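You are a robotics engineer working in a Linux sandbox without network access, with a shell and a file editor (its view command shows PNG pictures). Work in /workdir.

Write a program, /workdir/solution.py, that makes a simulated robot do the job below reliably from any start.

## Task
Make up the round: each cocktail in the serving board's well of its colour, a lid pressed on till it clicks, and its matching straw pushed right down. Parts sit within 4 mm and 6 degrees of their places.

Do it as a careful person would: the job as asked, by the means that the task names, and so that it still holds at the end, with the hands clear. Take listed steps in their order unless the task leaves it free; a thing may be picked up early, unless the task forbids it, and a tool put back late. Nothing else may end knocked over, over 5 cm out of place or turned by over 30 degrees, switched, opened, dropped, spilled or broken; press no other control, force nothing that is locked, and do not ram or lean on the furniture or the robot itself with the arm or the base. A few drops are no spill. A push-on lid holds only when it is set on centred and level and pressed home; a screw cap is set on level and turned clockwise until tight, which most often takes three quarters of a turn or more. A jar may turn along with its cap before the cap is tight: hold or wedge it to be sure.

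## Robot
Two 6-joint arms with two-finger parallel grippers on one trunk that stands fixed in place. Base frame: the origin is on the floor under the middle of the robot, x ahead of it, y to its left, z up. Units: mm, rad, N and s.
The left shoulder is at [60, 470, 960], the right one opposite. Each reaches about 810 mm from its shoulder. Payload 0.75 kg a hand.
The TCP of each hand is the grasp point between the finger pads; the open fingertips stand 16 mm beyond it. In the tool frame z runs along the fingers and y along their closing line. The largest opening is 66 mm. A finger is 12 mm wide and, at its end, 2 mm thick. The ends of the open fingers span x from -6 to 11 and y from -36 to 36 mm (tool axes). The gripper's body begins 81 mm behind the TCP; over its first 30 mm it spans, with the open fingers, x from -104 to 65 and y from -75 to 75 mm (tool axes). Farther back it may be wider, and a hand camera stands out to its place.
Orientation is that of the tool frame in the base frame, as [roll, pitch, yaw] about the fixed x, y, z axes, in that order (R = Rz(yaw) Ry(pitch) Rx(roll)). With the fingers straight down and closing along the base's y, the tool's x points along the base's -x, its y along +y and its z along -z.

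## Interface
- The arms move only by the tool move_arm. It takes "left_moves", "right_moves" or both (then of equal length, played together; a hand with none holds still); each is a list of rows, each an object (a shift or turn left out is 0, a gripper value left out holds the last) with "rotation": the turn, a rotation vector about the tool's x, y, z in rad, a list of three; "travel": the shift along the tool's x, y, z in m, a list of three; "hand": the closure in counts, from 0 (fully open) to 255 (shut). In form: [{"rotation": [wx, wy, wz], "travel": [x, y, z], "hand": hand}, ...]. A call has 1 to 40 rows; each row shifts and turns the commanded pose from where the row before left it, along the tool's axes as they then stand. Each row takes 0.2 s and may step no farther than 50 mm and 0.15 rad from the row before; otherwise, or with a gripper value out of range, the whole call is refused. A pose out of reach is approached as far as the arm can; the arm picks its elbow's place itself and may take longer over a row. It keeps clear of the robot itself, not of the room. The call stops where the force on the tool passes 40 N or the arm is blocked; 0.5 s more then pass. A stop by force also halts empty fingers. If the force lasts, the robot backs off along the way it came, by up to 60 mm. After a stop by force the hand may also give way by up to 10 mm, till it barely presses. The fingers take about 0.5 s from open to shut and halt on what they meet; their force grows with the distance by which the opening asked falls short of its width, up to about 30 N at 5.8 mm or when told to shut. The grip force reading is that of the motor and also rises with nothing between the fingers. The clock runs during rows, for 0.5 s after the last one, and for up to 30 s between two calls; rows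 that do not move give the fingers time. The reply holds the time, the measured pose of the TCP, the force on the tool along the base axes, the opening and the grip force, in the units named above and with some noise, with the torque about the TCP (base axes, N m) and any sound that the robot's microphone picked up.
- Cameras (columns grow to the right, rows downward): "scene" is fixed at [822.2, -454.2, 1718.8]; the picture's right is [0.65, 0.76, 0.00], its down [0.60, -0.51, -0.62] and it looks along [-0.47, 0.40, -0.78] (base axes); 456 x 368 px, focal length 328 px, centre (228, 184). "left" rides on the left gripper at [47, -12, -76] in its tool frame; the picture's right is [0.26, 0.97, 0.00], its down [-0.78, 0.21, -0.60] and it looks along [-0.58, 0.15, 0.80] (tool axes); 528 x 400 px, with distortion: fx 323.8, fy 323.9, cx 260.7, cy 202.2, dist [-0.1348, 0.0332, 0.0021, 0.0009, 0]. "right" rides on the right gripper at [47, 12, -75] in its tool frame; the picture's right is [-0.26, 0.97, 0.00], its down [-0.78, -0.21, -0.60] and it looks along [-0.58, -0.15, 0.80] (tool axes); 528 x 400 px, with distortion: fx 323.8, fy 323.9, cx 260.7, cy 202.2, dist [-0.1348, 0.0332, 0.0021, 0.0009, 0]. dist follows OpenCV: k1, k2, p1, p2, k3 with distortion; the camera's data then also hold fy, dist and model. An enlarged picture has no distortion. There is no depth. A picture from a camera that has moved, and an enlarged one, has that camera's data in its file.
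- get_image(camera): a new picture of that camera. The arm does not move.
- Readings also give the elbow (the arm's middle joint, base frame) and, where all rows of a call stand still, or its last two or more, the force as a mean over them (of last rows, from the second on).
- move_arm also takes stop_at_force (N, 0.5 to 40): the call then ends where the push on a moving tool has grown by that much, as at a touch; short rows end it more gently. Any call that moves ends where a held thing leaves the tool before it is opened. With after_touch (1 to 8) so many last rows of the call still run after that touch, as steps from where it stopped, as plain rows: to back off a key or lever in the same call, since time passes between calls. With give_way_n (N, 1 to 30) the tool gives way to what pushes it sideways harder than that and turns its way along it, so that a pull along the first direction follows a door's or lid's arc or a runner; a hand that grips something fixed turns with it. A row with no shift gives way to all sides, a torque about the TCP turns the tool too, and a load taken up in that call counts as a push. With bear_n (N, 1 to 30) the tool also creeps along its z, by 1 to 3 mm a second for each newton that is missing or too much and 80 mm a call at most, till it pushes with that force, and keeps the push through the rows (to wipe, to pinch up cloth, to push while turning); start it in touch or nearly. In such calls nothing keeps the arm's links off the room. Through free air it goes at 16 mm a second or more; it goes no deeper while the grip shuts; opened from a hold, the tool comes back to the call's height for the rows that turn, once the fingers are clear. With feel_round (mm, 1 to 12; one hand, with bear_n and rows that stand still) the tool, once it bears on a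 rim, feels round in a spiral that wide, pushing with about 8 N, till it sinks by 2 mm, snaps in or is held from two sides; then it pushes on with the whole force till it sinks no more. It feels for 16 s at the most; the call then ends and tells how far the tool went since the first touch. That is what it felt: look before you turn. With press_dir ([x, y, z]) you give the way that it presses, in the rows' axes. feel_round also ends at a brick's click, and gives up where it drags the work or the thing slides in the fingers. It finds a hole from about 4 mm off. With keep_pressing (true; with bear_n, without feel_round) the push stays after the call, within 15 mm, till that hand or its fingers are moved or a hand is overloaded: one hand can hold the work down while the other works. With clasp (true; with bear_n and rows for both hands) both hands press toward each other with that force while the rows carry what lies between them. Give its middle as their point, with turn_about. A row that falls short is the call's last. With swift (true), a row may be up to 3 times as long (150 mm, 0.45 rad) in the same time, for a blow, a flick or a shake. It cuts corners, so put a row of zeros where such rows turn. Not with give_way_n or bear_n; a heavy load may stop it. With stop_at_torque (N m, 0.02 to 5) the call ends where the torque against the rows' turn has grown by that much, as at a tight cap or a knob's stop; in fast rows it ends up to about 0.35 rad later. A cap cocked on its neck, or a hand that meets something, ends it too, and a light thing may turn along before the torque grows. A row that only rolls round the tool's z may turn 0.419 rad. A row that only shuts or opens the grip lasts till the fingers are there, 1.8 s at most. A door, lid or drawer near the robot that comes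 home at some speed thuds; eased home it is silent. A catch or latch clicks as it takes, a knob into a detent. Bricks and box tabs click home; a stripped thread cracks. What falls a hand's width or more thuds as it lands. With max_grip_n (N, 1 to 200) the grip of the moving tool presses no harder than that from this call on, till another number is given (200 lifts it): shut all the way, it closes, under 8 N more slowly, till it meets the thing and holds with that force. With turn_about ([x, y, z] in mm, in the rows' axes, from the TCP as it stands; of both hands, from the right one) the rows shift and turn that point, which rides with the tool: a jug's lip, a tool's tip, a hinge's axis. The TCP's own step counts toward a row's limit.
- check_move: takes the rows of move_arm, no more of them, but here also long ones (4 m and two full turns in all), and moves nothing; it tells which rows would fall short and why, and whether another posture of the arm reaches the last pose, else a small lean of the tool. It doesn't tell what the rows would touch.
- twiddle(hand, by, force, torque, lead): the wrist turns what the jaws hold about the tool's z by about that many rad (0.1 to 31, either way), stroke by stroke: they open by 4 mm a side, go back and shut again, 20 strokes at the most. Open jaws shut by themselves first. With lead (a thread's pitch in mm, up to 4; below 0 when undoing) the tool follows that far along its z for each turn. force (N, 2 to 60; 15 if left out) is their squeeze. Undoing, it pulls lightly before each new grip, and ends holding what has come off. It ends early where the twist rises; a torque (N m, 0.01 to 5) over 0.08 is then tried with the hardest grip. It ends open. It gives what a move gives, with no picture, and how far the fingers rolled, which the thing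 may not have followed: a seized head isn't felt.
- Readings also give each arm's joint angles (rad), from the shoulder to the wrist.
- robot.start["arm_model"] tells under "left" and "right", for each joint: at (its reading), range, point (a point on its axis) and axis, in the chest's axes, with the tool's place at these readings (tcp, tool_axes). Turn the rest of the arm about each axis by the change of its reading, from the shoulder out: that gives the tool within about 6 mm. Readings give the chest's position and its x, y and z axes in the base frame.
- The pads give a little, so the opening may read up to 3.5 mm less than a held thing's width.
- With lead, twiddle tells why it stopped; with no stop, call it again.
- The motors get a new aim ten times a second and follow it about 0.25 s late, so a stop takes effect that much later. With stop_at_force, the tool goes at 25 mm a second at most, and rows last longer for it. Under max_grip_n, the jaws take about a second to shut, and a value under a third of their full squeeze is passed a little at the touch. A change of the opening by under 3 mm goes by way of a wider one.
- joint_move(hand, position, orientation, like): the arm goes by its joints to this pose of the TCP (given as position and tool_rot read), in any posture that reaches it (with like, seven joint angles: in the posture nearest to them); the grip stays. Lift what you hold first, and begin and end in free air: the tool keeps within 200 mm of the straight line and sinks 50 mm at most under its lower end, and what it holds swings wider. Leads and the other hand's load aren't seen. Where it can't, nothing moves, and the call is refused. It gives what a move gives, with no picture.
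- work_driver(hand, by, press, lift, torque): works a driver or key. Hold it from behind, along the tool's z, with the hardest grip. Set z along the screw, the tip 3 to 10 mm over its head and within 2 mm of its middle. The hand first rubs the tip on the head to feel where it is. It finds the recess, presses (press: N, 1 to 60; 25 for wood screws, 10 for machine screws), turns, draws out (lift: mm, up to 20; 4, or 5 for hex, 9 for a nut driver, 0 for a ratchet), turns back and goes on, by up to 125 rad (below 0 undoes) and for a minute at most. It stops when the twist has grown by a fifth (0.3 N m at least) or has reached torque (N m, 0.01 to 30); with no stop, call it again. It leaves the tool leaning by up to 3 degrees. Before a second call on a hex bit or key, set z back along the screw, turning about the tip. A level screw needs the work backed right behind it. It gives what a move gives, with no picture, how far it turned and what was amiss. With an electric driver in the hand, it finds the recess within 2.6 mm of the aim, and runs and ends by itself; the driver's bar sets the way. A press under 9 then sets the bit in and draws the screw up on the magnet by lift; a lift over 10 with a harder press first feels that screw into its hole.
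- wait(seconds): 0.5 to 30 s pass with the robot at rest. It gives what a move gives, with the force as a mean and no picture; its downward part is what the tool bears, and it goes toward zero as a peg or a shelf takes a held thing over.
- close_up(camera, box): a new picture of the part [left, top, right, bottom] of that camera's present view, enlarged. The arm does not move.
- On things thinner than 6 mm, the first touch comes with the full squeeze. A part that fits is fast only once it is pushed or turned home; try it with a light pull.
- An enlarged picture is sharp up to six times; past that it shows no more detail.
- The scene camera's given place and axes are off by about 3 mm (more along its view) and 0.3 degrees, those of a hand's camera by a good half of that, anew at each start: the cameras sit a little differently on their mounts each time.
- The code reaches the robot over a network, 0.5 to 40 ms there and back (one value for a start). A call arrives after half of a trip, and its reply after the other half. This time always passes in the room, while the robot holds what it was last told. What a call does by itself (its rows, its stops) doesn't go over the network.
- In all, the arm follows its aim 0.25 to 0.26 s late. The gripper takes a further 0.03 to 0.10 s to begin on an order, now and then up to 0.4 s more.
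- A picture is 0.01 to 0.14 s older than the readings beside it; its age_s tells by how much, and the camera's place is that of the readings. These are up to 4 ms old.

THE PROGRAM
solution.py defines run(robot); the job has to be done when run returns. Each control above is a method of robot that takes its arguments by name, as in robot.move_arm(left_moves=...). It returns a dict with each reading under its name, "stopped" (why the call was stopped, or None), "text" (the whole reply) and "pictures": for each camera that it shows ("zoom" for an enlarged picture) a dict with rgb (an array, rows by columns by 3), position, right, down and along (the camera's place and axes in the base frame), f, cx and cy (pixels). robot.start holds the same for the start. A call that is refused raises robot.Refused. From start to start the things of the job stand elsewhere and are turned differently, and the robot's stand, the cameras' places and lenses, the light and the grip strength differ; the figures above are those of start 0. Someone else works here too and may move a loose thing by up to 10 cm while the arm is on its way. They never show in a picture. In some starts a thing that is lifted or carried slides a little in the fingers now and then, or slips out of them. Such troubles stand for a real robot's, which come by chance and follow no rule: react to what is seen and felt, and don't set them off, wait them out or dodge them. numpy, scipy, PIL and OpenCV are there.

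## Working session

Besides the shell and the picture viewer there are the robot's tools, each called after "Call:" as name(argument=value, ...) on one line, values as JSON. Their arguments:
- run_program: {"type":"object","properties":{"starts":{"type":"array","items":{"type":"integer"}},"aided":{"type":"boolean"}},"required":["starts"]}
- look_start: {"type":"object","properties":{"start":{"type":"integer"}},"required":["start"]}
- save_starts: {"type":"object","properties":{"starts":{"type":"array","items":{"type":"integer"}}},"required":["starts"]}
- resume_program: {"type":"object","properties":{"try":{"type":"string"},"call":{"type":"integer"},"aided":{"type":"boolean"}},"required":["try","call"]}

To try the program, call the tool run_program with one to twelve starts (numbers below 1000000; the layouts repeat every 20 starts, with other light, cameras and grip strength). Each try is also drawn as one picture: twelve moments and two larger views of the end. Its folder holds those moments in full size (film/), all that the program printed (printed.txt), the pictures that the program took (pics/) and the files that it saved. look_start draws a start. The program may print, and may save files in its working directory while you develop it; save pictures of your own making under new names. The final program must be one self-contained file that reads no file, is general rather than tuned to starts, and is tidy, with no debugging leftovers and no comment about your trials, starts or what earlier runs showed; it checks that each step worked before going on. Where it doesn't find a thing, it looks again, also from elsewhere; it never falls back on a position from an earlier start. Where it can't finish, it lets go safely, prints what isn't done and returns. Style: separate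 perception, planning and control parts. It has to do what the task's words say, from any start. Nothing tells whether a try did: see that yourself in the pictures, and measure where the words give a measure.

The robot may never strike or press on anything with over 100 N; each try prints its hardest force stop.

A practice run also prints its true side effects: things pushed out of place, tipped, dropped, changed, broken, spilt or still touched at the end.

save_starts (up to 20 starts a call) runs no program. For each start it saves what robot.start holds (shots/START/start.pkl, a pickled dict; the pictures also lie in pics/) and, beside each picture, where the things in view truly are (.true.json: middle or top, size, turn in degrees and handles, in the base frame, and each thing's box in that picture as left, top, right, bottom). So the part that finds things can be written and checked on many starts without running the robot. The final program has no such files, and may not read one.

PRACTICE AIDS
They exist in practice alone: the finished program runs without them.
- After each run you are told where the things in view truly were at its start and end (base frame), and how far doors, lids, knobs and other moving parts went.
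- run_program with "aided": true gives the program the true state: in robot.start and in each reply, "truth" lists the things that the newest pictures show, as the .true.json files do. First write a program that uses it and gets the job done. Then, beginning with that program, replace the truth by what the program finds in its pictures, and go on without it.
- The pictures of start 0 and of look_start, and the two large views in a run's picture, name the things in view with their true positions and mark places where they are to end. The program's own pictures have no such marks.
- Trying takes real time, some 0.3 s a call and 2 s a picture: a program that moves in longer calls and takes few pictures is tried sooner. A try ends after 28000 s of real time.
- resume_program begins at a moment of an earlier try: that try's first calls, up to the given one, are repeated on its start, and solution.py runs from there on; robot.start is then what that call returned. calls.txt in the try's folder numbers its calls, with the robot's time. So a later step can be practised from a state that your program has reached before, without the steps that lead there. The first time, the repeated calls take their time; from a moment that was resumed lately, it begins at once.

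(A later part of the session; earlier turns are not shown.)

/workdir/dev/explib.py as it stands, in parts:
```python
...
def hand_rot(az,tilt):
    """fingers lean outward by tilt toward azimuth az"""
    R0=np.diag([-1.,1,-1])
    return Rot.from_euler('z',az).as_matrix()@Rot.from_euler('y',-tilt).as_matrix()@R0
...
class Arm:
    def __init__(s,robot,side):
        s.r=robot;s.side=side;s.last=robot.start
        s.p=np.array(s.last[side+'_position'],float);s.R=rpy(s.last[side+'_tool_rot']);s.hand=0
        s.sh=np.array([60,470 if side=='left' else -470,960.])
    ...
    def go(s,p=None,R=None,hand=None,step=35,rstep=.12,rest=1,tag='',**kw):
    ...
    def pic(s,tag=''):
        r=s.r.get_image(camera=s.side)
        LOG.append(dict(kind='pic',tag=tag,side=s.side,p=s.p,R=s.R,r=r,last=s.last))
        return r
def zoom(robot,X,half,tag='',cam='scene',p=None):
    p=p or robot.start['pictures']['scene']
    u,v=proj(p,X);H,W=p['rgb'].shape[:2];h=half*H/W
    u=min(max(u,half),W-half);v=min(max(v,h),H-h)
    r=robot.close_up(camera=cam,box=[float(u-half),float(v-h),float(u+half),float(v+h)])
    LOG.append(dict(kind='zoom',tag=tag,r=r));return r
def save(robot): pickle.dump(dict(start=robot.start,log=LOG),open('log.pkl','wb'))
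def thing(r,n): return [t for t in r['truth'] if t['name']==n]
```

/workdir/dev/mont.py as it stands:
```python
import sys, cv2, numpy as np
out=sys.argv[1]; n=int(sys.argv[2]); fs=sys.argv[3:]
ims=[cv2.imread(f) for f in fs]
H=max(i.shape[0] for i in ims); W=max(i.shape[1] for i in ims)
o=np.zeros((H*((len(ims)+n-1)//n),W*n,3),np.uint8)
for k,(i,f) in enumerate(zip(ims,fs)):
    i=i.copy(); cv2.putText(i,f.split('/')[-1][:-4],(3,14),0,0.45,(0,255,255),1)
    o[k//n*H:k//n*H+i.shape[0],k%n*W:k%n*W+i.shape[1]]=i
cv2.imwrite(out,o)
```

View /workdir/view/a.png

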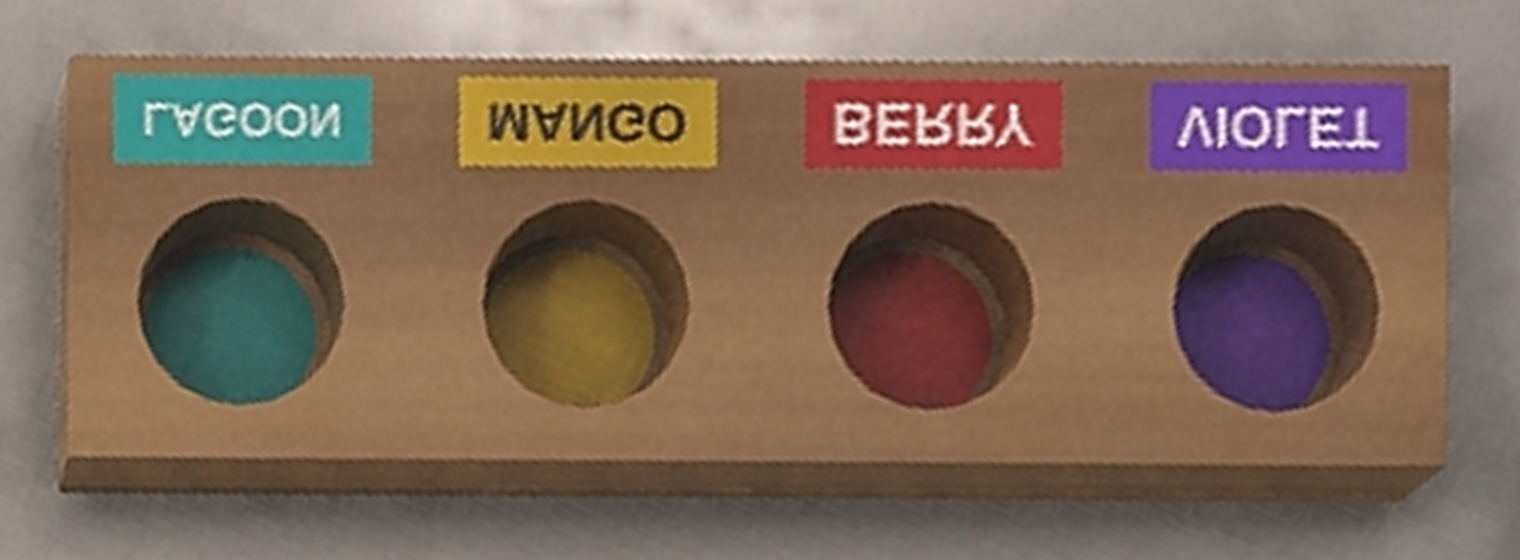

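```bash
cd /workdir; cat > dev/kin.py <<'E'
import numpy as np
from scipy.spatial.transform import Rotation as Rot
def rpy(v): return Rot.from_euler('xyz',v).as_matrix()
def rv(w): return Rot.from_rotvec(w).as_matrix()
def lg(R): return Rot.from_matrix(R).as_rotvec()
class Chain:
    def __init__(s,start,side):
        m=start['arm_model'][side];k=[0,1,3,4,5,6];s.k=k
        C=np.array(start['chest axes']).T;c=np.array(start['chest position'])
        s.q0=np.array(m['at'])[k];s.P=np.array(m['point'])[k]@C.T+c;s.A=np.array(m['axis'])[k]@C.T
        s.A/=np.linalg.norm(s.A,axis=1)[:,None]
        s.p=C@m['tcp']+c;s.R=Rot.from_matrix(C@np.array(m['tool_axes']).T).as_matrix()
    def fk(s,q,full=False):
        R=np.eye(3);t=np.zeros(3);P=[];A=[]
        for i in range(6):
            P.append(R@s.P[i]+t);A.append(R@s.A[i])
            Q=rv(s.A[i]*(q[i]-s.q0[i]));t=t+R@(s.P[i]-Q@s.P[i]);R=R@Q
        p=R@s.p+t
        if full:
            P=np.array(P);A=np.array(A)
            return p,R@s.R,np.vstack([np.cross(A,p-P).T,A.T]),P,A
        return p,R@s.R
    def ik(s,p,R,q):
        q=np.array(q,float)
        for i in range(30):
            a,B,J,_,_=s.fk(q,True);e=np.r_[p-a,lg(R@B.T)]
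            d=np.linalg.solve(J,e);q+=d*min(1,.3/max(abs(d).max(),1e-9))
            if abs(d).max()<1e-7:break
        return q
E
cat > dev/j.py <<'E'
import sys,pickle;sys.path.insert(0,'dev')
from kin import *
np.set_printoptions(precision=1,suppress=True,linewidth=200)
L=pickle.load(open(sys.argv[1],'rb'))
C={s:Chain(L['start'],s) for s in('left','right')}
last={}
for e in L['log']:
    if e['kind']!='move':continue
    s=e['side'];r=e['r'];c=C[s];q=np.array(r[s+'_joint angles'])[c.k]
    p=np.array(r[s+'_position']);R=rpy(r[s+'_tool_rot'])
    qm=c.ik(p,R,q);qc=c.ik(e['p'],e['R'],q)
    print(s[0],e['tag'].ljust(12),'fkerr',c.fk(q)[0]-p,'q',np.round(np.degrees(q)),'dcmd',(qc-last.get(s,qc))*1e3,'m-c',(qm-qc)*1e3)
    last[s]=qc
E
python3 dev/j.py runs/004_start5/log.pkl
```

```text
r noop         fkerr [ 0.1  0.3 -0.2] q [-36.   2.  88.   0.  92. -36.] dcmd [0. 0. 0. 0. 0. 0.] m-c [0. 0. 0. 0. 0. 0.]
r noop         fkerr [ 0.1  0.3 -0.2] q [-36.   2.  88.   0.  92. -36.] dcmd [0. 0. 0. 0. 0. 0.] m-c [0. 0. 0. 0. 0. 0.]
l L            fkerr [-0.2  0.2 -0.1] q [  5. -20.  94.   1. 107.   5.] dcmd [0. 0. 0. 0. 0. 0.] m-c [-4.2  3.9 11.8 14.2 -2.7 -1.7]
r a            fkerr [-0.3  0.3 -0.2] q [42. 15. 72. -1. 77.  1.] dcmd [1345.4  216.1 -280.7   -1.  -263.4  620.3] m-c [ 12.9  10.7  -0.  -18.5   8.4  12.5]
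r [10, 0, 0]   fkerr [-0.3  0.5 -0.1] q [41. 16. 70. -1. 77.  0.] dcmd [-15.1  28.5 -41.3   4.6  12.9 -15.4] m-c [ 11.4   7.6   7.3 -22.2   3.9  14.5]
r [10, 0, 0]   fkerr [-0.   0.1  0.3] q [40. 18. 68. -1. 78. -1.] dcmd [-14.6  29.6 -43.7   4.4  14.2 -14.8] m-c [ 11.3   7.3   6.2 -22.4   5.   14. ]
r [-10, 0, 0]  fkerr [-0.   0.3  0.5] q [41. 18. 69. -1. 78. -1.] dcmd [ 14.6 -29.6  43.7  -4.4 -14.2  14.8] m-c [  6.2  34.4  -9.7 -19.6  15.2   7.7]
r [-10, 0, 0]  fkerr [-0.1  0.8  0.3] q [42. 16. 72. -1. 77.  0.] dcmd [ 15.1 -28.5  41.3  -4.6 -12.9  15.4] m-c [  5.6  31.4  -7.4 -16.9  14.1   6.9]
r [0, 0, -10]  fkerr [-0.1  0.7  0. ] q [42. 16. 74. -1. 75.  0.] dcmd [  0.   -1.7  35.8   0.  -34.1  -0. ] m-c [  5.9  31.7  -8.2 -17.1  14.6   7.8]
r [0, 0, -10]  fkerr [-0.4  0.5  0.1] q [42. 16. 76. -1. 73.  0.] dcmd [  0.   -0.4  33.9   0.  -33.5  -0. ] m-c [  5.9  31.1  -5.3 -17.2  12.3   8.4]
r [0, 0, 10]   fkerr [-0.4  0.6 -0.2] q [42. 16. 75. -1. 74.  1.] dcmd [ -0.    0.4 -33.9  -0.   33.5   0. ] m-c [  5.8  29.2  14.9 -17.4  -1.    9. ]
r [0, 0, 10]   fkerr [-0.3  0.2 -0.5] q [42. 16. 73. -1. 77.  1.] dcmd [ -0.    1.7 -35.8  -0.   34.1   0. ] m-c [  7.   28.9   8.6 -18.    6.7  11.5]
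r [2, 0, 0]    fkerr [-0.2  0.4 -0.7] q [42. 16. 72. -1. 77.  1.] dcmd [-3.1  5.6 -8.1  0.9  2.5 -3.1] m-c [  9.7  21.9  11.3 -18.4   2.9  12.3]
r [2, 0, 0]    fkerr [ 0.2  0.1 -0.3] q [42. 16. 72. -1. 77.  0.] dcmd [-3.   5.7 -8.2  0.9  2.5 -3.1] m-c [  9.1  15.6   9.7 -20.4   3.8  12.1]
r [2, 0, 0]    fkerr [-0.3  0.4 -0.6] q [41. 16. 72. -1. 77. -0.] dcmd [-3.   5.7 -8.3  0.9  2.6 -3.1] m-c [  8.1  10.7  10.6 -21.7   2.6   9.4]
r [0, 2, 0]    fkerr [-0.1  0.3 -0.5] q [41. 16. 71. -1. 77. -0.] dcmd [ 3.5  5.  -7.2 -1.   2.3  3.6] m-c [  5.2   6.2  13.5 -20.7   1.3   6.4]
r [0, 2, 0]    fkerr [-0.1 -0.1 -0.1] q [41. 16. 71. -1. 77.  0.] dcmd [ 3.4  5.  -7.3 -1.   2.3  3.5] m-c [  1.7   3.9  13.2 -18.4  -2.2   1.6]
r [0, 2, 0]    fkerr [-0.1  0.1 -0.3] q [42. 16. 70. -1. 77.  0.] dcmd [ 3.4  5.1 -7.4 -1.   2.4  3.5] m-c [  3.2   4.5  11.9 -17.7  -0.3   2.8]
r b            fkerr [-0.3  0.7  0.6] q [43. 16. 87. -1. 45.  0.] dcmd [  17.6  -31.1  299.8    0.5 -568.6   -1.3] m-c [  1.5  31.3   1.2 -21.2   2.6  10.8]
r b            fkerr [-0.4  0.5 -0.9] q [ 43.  14. 102.  -2.  20.   1.] dcmd [  -0.   -28.7  272.4    0.5 -443.7   -0.5] m-c [  0.7  29.   -3.3 -24.3  11.2   9.9]
r b            fkerr [-0.4  0.5  1. ] q [45. 22. 88. -1. 26.  0.] dcmd [  51.7  159.8 -278.9   -0.2  119.1    0.3] m-c [ -5.1   2.2  21.2 -25.8  -3.5   9.7]
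r b            fkerr [-0.4  0.4 -0. ] q [49. 29. 79. -1. 23.  1.] dcmd [  65.9  117.7 -139.8    0.1  -77.9   -0.1] m-c [ -0.8   3.8   9.2 -27.9  17.9  12.3]
r b            fkerr [ 0.2 -0.2  1. ] q [52. 35. 71. -2. 18.  1.] dcmd [  48.2  111.7 -136.     0.1  -75.7   -0.1] m-c [  1.3   6.8   9.1 -33.   15.   18.1]
r b            fkerr [ 0.4 -0.2 -0.4] q [35. 12. 98. -1. 37.  1.] dcmd [-293.8 -426.   478.9   -0.4  347.1    0.3] m-c [  1.4  23.7   3.9 -25.3  -5.6  13.5]
r b            fkerr [ 0.1 -0.1  0.2] q [40. 21. 69. -1. 91.  0.] dcmd [  74.9  181.9 -521.1   -0.3  939.2    0.2] m-c [  4.9   3.2   9.5 -17.5   1.4   8.9]
r b            fkerr [ 0.3 -0.2 -0.1] q [ 35.  10. 110.  -3.  16.   2.] dcmd [  -74.9  -213.4   731.5     0.9 -1318.2    -0.8] m-c [ -0.1  23.   -0.5 -43.7   9.5  28. ]
r              fkerr [-0.2  0.2  0.3] q [ 35.  10. 110.  -2.  16.   1.] dcmd [-0.  0.  0.  0. -0. -0.] m-c [ -0.3  22.4   3.8 -42.7   0.8  25.5]
```

```bash
cd /workdir; sed -i "s/s.R=rpy(s.last\[side+'_tool_rot'\]);s.hand=0/s.R=hand_rot(0,0);s.hand=0/" dev/explib.py
cat dev/explib.py - > solution.py <<'E'
def look(A,X,tilt,dist,daz=0,**k):
    az=A.az(X)+daz;R=hand_rot(az,tilt)
    ray=R@np.array([-.33,0,.94])
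    cam=np.array(X,float)-ray*dist
    return A.go(cam-R@[47,0,-76],R,**k)
def run(robot):
    s=robot.start
    b=np.array(thing(s,'serving board')[0]['centre'])+[0,0,14]
    A=Arm(robot,'right');L=Arm(robot,'left')
    L.go([300,450,1150],hand_rot(0,0),tag='L')
    for arm,sg in ((A,-1),(L,1)):
        for dy,t,d,daz in ((80,0,260,0),(80,.3,260,0),(40,.6,260,0),(0,.75,280,0),(-60,.75,260,0),(-60,.4,260,0),(-120,.75,250,0),(0,.3,280,-.4*sg),(0,.3,280,.4*sg),(60,0,380,0),(60,.3,380,0.),(60,.0,300,.7*sg),(60,.0,300,-.7*sg),(40,.4,260,0)):
            look(arm,b+[0,dy*sg,0],t,d,daz,tag='cal',rest=2);arm.pic('cal')
        az=arm.az(arm.p);er=np.array([np.cos(az),np.sin(az),0]);et=np.array([-er[1],er[0],0]);ez=np.array([0,0,1.])
        for d in (et*15,-et*15,-et*15,et*15,er*20,-er*20,ez*25,-ez*25):
            arm.go(arm.p+d,tag='hys',rest=2,step=5);arm.pic('hys')
        for ax in (1,-1):
            arm.go(R=arm.R@Rot.from_rotvec([0,0,.1*ax]).as_matrix(),tag='roll',rest=2,rstep=.03);arm.pic('roll')
        arm.go(arm.p+[0,0,60])
        if sg<0:
            c=np.array(thing(s,'teal cocktail')[0]['centre'])
            for t,d in ((0,260),(.4,220),(.8,200)):
                look(arm,c+[0,0,20],t,d,-.3,tag='cup',rest=2);r=arm.pic('cup')
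                zoom(robot,c,130,'cupz','right',r['pictures']['right'])
            arm.go(arm.p+[0,0,100])
            arm.go([300,-450,1150],hand_rot(0,0))
        else:
            c=np.array(thing(s,'cup lid')[2]['centre'])
            for t,d in ((0,230),(.4,200),(.8,200)):
                look(arm,c,t,d,0,tag='lid',rest=2);r=arm.pic('lid')
                zoom(robot,c,110,'lidz','left',r['pictures']['left'])
            arm.go(arm.p+[0,0,150])
            c=np.array(thing(s,'straw stand')[0]['centre'])
            for t,d in ((0,300),(.6,230)):
                look(arm,c+[0,0,80],t,d,0,tag='straw',rest=2);r=arm.pic('straw')
    save(robot)
E
```

```text
(no output)
```

Call:
run_program(starts=[0], aided=true)

```text
start 0: the program ran to its end; ended at 115 s after 124 calls; force stops 0; side effects: none; picture: runs/005_start0/film.png
truly, at the start (base frame, mm): serving board middle [468.0, 7.0, 864.0], turned -87.0 degrees; teal cocktail middle [503.0, -254.0, 889.0], turned 7.0 degrees; teal straw middle [468.0, 488.0, 926.0], turned -53.0 degrees; yellow cocktail middle [378.0, -346.0, 889.0], turned -48.0 degrees; yellow straw middle [413.0, 447.0, 926.0], turned -53.0 degrees; red cocktail middle [514.0, -364.0, 889.0], turned -159.0 degrees; red straw middle [495.0, 508.0, 926.0], turned -53.0 degrees; purple cocktail middle [396.0, -241.0, 889.0], turned 33.0 degrees; purple straw middle [441.0, 467.0, 926.0], turned -53.0 degrees; cup lid middle [372.0, 238.0, 862.0], turned -78.0 degrees; cup lid middle [388.0, 361.0, 862.0], turned -96.0 degrees; cup lid middle [525.0, 235.0, 862.0], turned 84.0 degrees; cup lid middle [529.0, 330.0, 862.0], turned 104.0 degrees; straw stand middle [454.0, 478.0, 870.0], turned 37.0 degrees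; jigger middle [640.0, 220.0, 894.0], turned -90.0 degrees; sponge middle [640.0, 380.0, 866.0]
truly, at the end (base frame, mm): serving board middle [468.0, 7.0, 864.0], turned -87.0 degrees; teal cocktail middle [503.0, -254.0, 889.0], turned 7.0 degrees; teal straw middle [468.0, 488.0, 926.0], turned -53.0 degrees; yellow cocktail middle [378.0, -346.0, 889.0], turned -48.0 degrees; yellow straw middle [413.0, 447.0, 926.0], turned -53.0 degrees; red cocktail middle [514.0, -364.0, 889.0], turned -159.0 degrees; red straw middle [495.0, 508.0, 926.0], turned -53.0 degrees; purple cocktail middle [390.0, -234.0, 889.0], turned 30.0 degrees; purple straw middle [441.0, 467.0, 926.0], turned -53.0 degrees; cup lid middle [372.0, 238.0, 862.0], turned -78.0 degrees; cup lid middle [388.0, 361.0, 862.0], turned -96.0 degrees; cup lid middle [525.0, 235.0, 862.0], turned 84.0 degrees; cup lid middle [529.0, 330.0, 862.0], turned 104.0 degrees; straw stand middle [454.0, 478.0, 870.0], turned 37.0 degrees; tall glass middle [480.0, 670.0, 925.0], turned -90.0 degrees; sponge middle [640.0, 380.0, 866.0]
, -7.9, -1.2] gap65.9 
cal t71.3 cmd[ 436.7  100.6 1043.4] d[-1.1  1.1 -3.2] dr[0.7 1.  0.2] F[-7.9, 6.6, -3.1] gap65.9 
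cal t73.6 cmd[ 379.1   49.8 1043.4] d[-1.2  1.3 -3. ] dr[ 0.7  0.5 -0.4] F[-6.3, 7.7, -4.5] gap65.9 
cal t75.2 cmd[ 412.2  122.1 1159.2] d[-10.3 -24.5 -40.4] dr[-3.  -4.4  6.3] F[2.1, -2.1, 2.3] gap65.9 
cal t77.1 cmd[ 355.6  178.  1123.5] d[-11.1 -32.1 -53.3] dr[-1.7 -3.4  5.9] F[4.4, -5.5, 1.6] gap65.9 
cal t79.1 cmd[ 416.2   71.1 1084. ] d[ -4.  -22.5 -32.8] dr[-2.7 -5.2  4.1] F[-5.3, 6.5, -1.8] gap65.9 
cal t82.5 cmd[ 463.2  118.8 1084. ] d[ -5.4 -20.3 -46.3] dr[-2.  -3.9  4.7] F[12.4, -11.4, 5.8] gap65.9 
cal t84.8 cmd[ 397.7  119.9 1018. ] d[  1.4 -27.2 -46.4] dr[-2.3 -4.2  4.3] F[5.7, -6.7, -0.3] gap65.9 
hys t86.4 cmd[ 408.5  130.3 1018. ] d[ -0.5 -26.7 -47.4] dr[-2.2 -4.3  4.2] F[5.7, -5.9, -0.9] gap65.9 
hys t87.9 cmd[ 397.7  119.9 1018. ] d[  0.3 -25.4 -47. ] dr[-2.2 -4.4  4.4] F[1.4, -1.6, -1.4] gap65.9 
hys t89.5 cmd[ 386.9  109.5 1018. ] d[  0.  -24.2 -46. ] dr[-2.1 -4.5  4.3] F[-2.4, 4.2, -3.5] gap65.9 
hys t91.0 cmd[ 397.7  119.9 1018. ] d[ -1.6 -26.8 -46.2] dr[-2.  -4.4  4.3] F[2.8, -2.8, -0.1] gap65.9 
hys t92.7 cmd[ 411.5  105.5 1018. ] d[ -1.6 -23.7 -37.9] dr[-2.7 -4.9  4.3] F[-5.6, 5.3, -1.5] gap65.9 
hys t94.5 cmd[ 397.7  119.9 1018. ] d[  1.5 -26.  -47.1] dr[-2.  -4.3  4.3] F[6.3, -7.0, 1.4] gap65.9 
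hys t96.6 cmd[ 397.7  119.9 1043. ] d[ -2.1 -22.4 -53. ] dr[-1.6 -4.1  4.6] F[0.3, -0.6, -3.6] gap65.9 
hys t98.6 cmd[ 397.7  119.9 1018. ] d[  0.6 -26.9 -34.6] dr[-3.2 -5.2  4.3] F[0.7, -1.2, 3.1] gap65.9 
roll t100.3 cmd[ 397.7  119.9 1018. ] d[  0.7 -26.6 -35.5] dr[-3.2 -5.1  4.8] F[-0.3, 0.9, 2.3] gap65.9 
roll t102.1 cmd[ 397.7  119.9 1018. ] d[  0.3 -26.7 -36. ] dr[-3.  -5.2  3.9] F[-1.3, 1.1, 2.5] gap65.9 
 t103.2 cmd[ 397.7  119.9 1078. ] d[ -3.8 -22.4 -52.8] dr[-1.5 -4.1  4.6] F[1.6, -0.1, -3.3] gap65.9 
lid t105.3 cmd[ 499.2  248.  1002.2] d[-10.9 -19.  -37. ] dr[-3.  -4.8  4.4] F[-7.8, 4.6, -1.8] gap65.9 
lid t107.1 cmd[470.5 262.6 957.8] d[ -5.6 -24.9 -47.3] dr[-2.5 -4.   4.5] F[6.5, -4.3, -2.0] gap65.9 
lid t108.6 cmd[441.5 277.2 926.4] d[  5.7 -31.4 -36.5] dr[0.3 2.5 4.6] F[5.3, -3.8, -2.7] gap65.9 
 t110.5 cmd[ 441.5  277.2 1076.4] d[  7.8 -31.4 -43. ] dr[0.8 3.1 4.3] F[1.4, 0.4, -4.5] gap65.9 
straw t113.0 cmd[ 402.   476.9 1156. ] d[ -3.1 -35.3 -34.3] dr[-0.5  2.1  4.3] F[-7.1, 0.7, -5.4] gap65.9 
straw t114.9 cmd[ 351.   475.9 1049.4] d[ -3.6 -39.  -29.3] dr[-0.1  2.5  4.4] F[4.1, -1.7, 2.0] gap65.9
```

```bash
cd /workdir; D=runs/005_start0; head -n 36 $D/printed.txt | cut -c1-150; python3 - <<'E'
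import pickle
L=pickle.load(open('runs/005_start0/log.pkl','rb'))
for e in L['log']:
    if e['kind']=='move':
        t=[l for l in e['r']['text'].split('\n') if not any(l.startswith(k) for k in('left_','right_','chest','clock','right joints','left joints'))]
        if t:print(e['r']['clock'],t)
E
python3 dev/mont.py view/a.png 3 $D/pics/*zoom*.png $(ls $D/pics/*left.png | tail -n 3)
```

```text
L t2.0 cmd[ 300.  450. 1150.] d[ 2.1 -0.7 -2.1] dr[ 0.1  1.6 -0.1] F[-0.3, -1.3, -5.0] gap65.9 
cal t4.3 cmd[ 440.2 -100.1 1046.4] d[ 0.6 -0.2  0.3] dr[-0.6  0.6 -0. ] F[-2.9, -2.6, -0.1] gap65.9 
cal t6.0 cmd[ 405.8 -133.6 1027.4] d[ 1.4  0.2 -6.9] dr[-1.4  1.3  0.3] F[7.3, 6.4, 3.8] gap65.9 
cal t7.5 cmd[ 381.3 -125.9  995.1] d[ 1.6 -0.3 -5. ] dr[-1.1  1.3  0.2] F[5.4, 6.2, -0.6] gap65.9 
cal t8.9 cmd[ 363.5 -115.2  984. ] d[ 0.6  0.5 -4.7] dr[-1.1  0.9  0.1] F[4.3, 5.9, -0.6] gap65.9 
cal t10.4 cmd[381.4 -47.  974.8] d[-1.1 -2.7 -0.3] dr[-0.9  0.7  0.2] F[-4.0, -6.2, -0.5] gap65.9 
cal t11.9 cmd[ 406.7  -13.7 1018. ] d[-0.9 -1.2  0. ] dr[-0.8  0.5  0.4] F[-7.6, -8.6, -3.7] gap65.9 
cal t13.5 cmd[392.2  16.1 970.1] d[  0.5  -0.1 -10.8] dr[-1.8  1.3  0. ] F[7.0, 7.7, -0.3] gap65.9 
cal t15.4 cmd[ 438.1  -87.1 1043.4] d[-1.7 -0.3  0.5] dr[-0.4  0.7 -0.1] F[-8.5, -7.2, -4.7] gap65.9 
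cal t17.8 cmd[ 379.7  -37.1 1043.4] d[-1.6 -0.3  0.6] dr[-0.9  0.5  0.7] F[-6.7, -9.9, -4.7] gap65.9 
cal t18.9 cmd[ 413.2 -109.  1159.2] d[-13.1  30.8 -49.7] dr[ 3.8 -6.  -8.3] F[-2.5, -3.0, -1.2] gap65.9 
cal t20.9 cmd[ 357.5 -165.9 1123.5] d[-17.6  43.4 -65.7] dr[ 3.1 -5.3 -8. ] F[4.7, 7.1, 1.5] gap65.9 
cal t22.9 cmd[ 416.2  -58.  1084. ] d[ -5.8  28.8 -43.5] dr[ 4.  -7.2 -5. ] F[-4.3, -5.3, -2.3] gap65.9 
cal t26.2 cmd[ 464.1 -104.9 1084. ] d[ -9.8  25.5 -54.8] dr[ 3.4 -6.  -5.4] F[9.5, 10.6, 3.0] gap65.9 
cal t28.5 cmd[ 398.9 -107.1 1018. ] d[ -2.   34.7 -58.2] dr[ 3.5 -6.2 -4.8] F[5.9, 7.6, -0.4] gap65.9 
hys t30.3 cmd[ 387.9  -96.8 1018. ] d[ -1.4  34.  -55.3] dr[ 3.6 -6.5 -5.3] F[-1.8, -5.8, -1.6] gap65.9 
hys t32.0 cmd[ 398.9 -107.1 1018. ] d[ -2.   35.2 -56.4] dr[ 3.5 -6.4 -5.4] F[5.1, 6.6, 0.6] gap65.9 
hys t33.8 cmd[ 409.8 -117.3 1018. ] d[ -2.5  33.8 -57.5] dr[ 3.3 -6.2 -5.5] F[6.2, 7.2, 0.0] gap65.9 
hys t35.5 cmd[ 398.9 -107.1 1018. ] d[ -2.6  33.2 -56.6] dr[ 3.6 -6.3 -5.3] F[-1.1, -2.4, -3.5] gap65.9 
hys t37.3 cmd[ 412.5  -92.4 1018. ] d[ -2.9  32.1 -47.2] dr[ 4.1 -6.8 -5.3] F[-5.1, -7.0, -2.2] gap65.9 
hys t39.0 cmd[ 398.9 -107.1 1018. ] d[  0.4  34.1 -58.6] dr[ 3.3 -6.2 -5.4] F[5.1, 6.4, -0.4] gap65.9 
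hys t41.2 cmd[ 398.9 -107.1 1043. ] d[ -4.1  29.8 -64.2] dr[ 2.9 -6.  -5.6] F[0.7, -0.9, -4.2] gap65.9 
hys t43.1 cmd[ 398.9 -107.1 1018. ] d[ -1.1  35.3 -45.5] dr[ 4.5 -7.  -5.5] F[1.6, 0.5, 2.7] gap65.9 
roll t44.9 cmd[ 398.9 -107.1 1018. ] d[ -1.   34.6 -46.7] dr[ 4.2 -7.3 -5.3] F[0.4, -0.2, 2.3] gap65.9 
roll t46.6 cmd[ 398.9 -107.1 1018. ] d[ -1.7  35.  -47.5] dr[ 4.4 -7.  -5.5] F[-2.1, -2.4, 0.4] gap65.9 
 t47.8 cmd[ 398.9 -107.1 1078. ] d[ -8.   27.5 -64. ] dr[ 2.8 -6.2 -5.7] F[0.2, -0.3, -3.9] gap65.9 
cup t50.1 cmd[ 464.7 -259.9 1077.4] d[-24.7  23.8 -56. ] dr[ 4.5 -6.8 -5.5] F[-6.3, -3.8, -1.9] gap65.9 
cup t51.9 cmd[ 429.4 -265.4 1019.5] d[-15.9  33.9 -63.5] dr[ 4.  -6.4 -5.6] F[5.5, 4.8, 0.3] gap65.9 
cup t53.6 cmd[ 410.5 -268.3  973.4] d[ -8.   39.  -55.9] dr[ 5.2 -7.2 -5.5] F[1.9, 0.0, 2.7] gap65.9 
 t55.0 cmd[ 410.5 -268.3 1073.4] d[-24.3  29.  -69.6] dr[ 3.8 -6.3 -5.4] F[1.0, 0.3, -4.8] gap65.9 
 t57.1 cmd[ 300. -450. 1150.] d[-49.6  36.9 -94.3] dr[ 4.6 -6.5 -5.5] F[0.8, -0.1, -3.6] gap65.9 
cal t60.2 cmd[ 439.7  113.6 1046.4] d[ 1.5 -0.7 -1.9] dr[0.7 0.9 0. ] F[-9.5, 10.5, -5.6] gap65.9 
cal t61.8 cmd[ 404.7  146.4 1027.4] d[ 2.3 -1.1 -8.1] dr[1.3 1.4 0. ] F[6.1, -7.0, 2.1] gap65.9 
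cal t63.3 cmd[379.8 138.5 995.1] d[ 0.8 -0.6 -6.6] dr[1.4 1.3 0.1] F[5.8, -6.3, 0.7] gap65.9 
cal t64.7 cmd[361.7 127.7 984. ] d[ 1.3  0.6 -5.2] dr[1.2 1.1 0.2] F[5.4, -4.9, 0.4] gap65.9 
cal t66.2 cmd[379.9  59.9 974.8] d[-2.7  3.1 -3.5] dr[0.9 0.9 0.1] F[-4.0, 5.7, -0.6] gap65.9 
18.9 ['right hand out of reach, approached as far as the arm can: row 3 (row 3: the arm is stretched; short by 6.0 mm and 0.017 rad)']
22.9 ['right hand out of reach, approached as far as the arm can: row 7 (row 7: the arm is stretched; short by 9.0 mm and 0.052 rad)']
75.2 ['left hand out of reach, approached as far as the arm can: row 4 (row 4: the arm is stretched; short by 17.0 mm and 0.052 rad)']
79.1 ['left hand out of reach, approached as far as the arm can: row 7 (row 7: the arm is stretched; short by 6.0 mm and 0.035 rad)']
108.6 ["left hand out of reach, approached as far as the arm can: row 3 (row 3: the arm can't take that pose from this posture; short by 4.0 mm and 0.035 rad)"]
```

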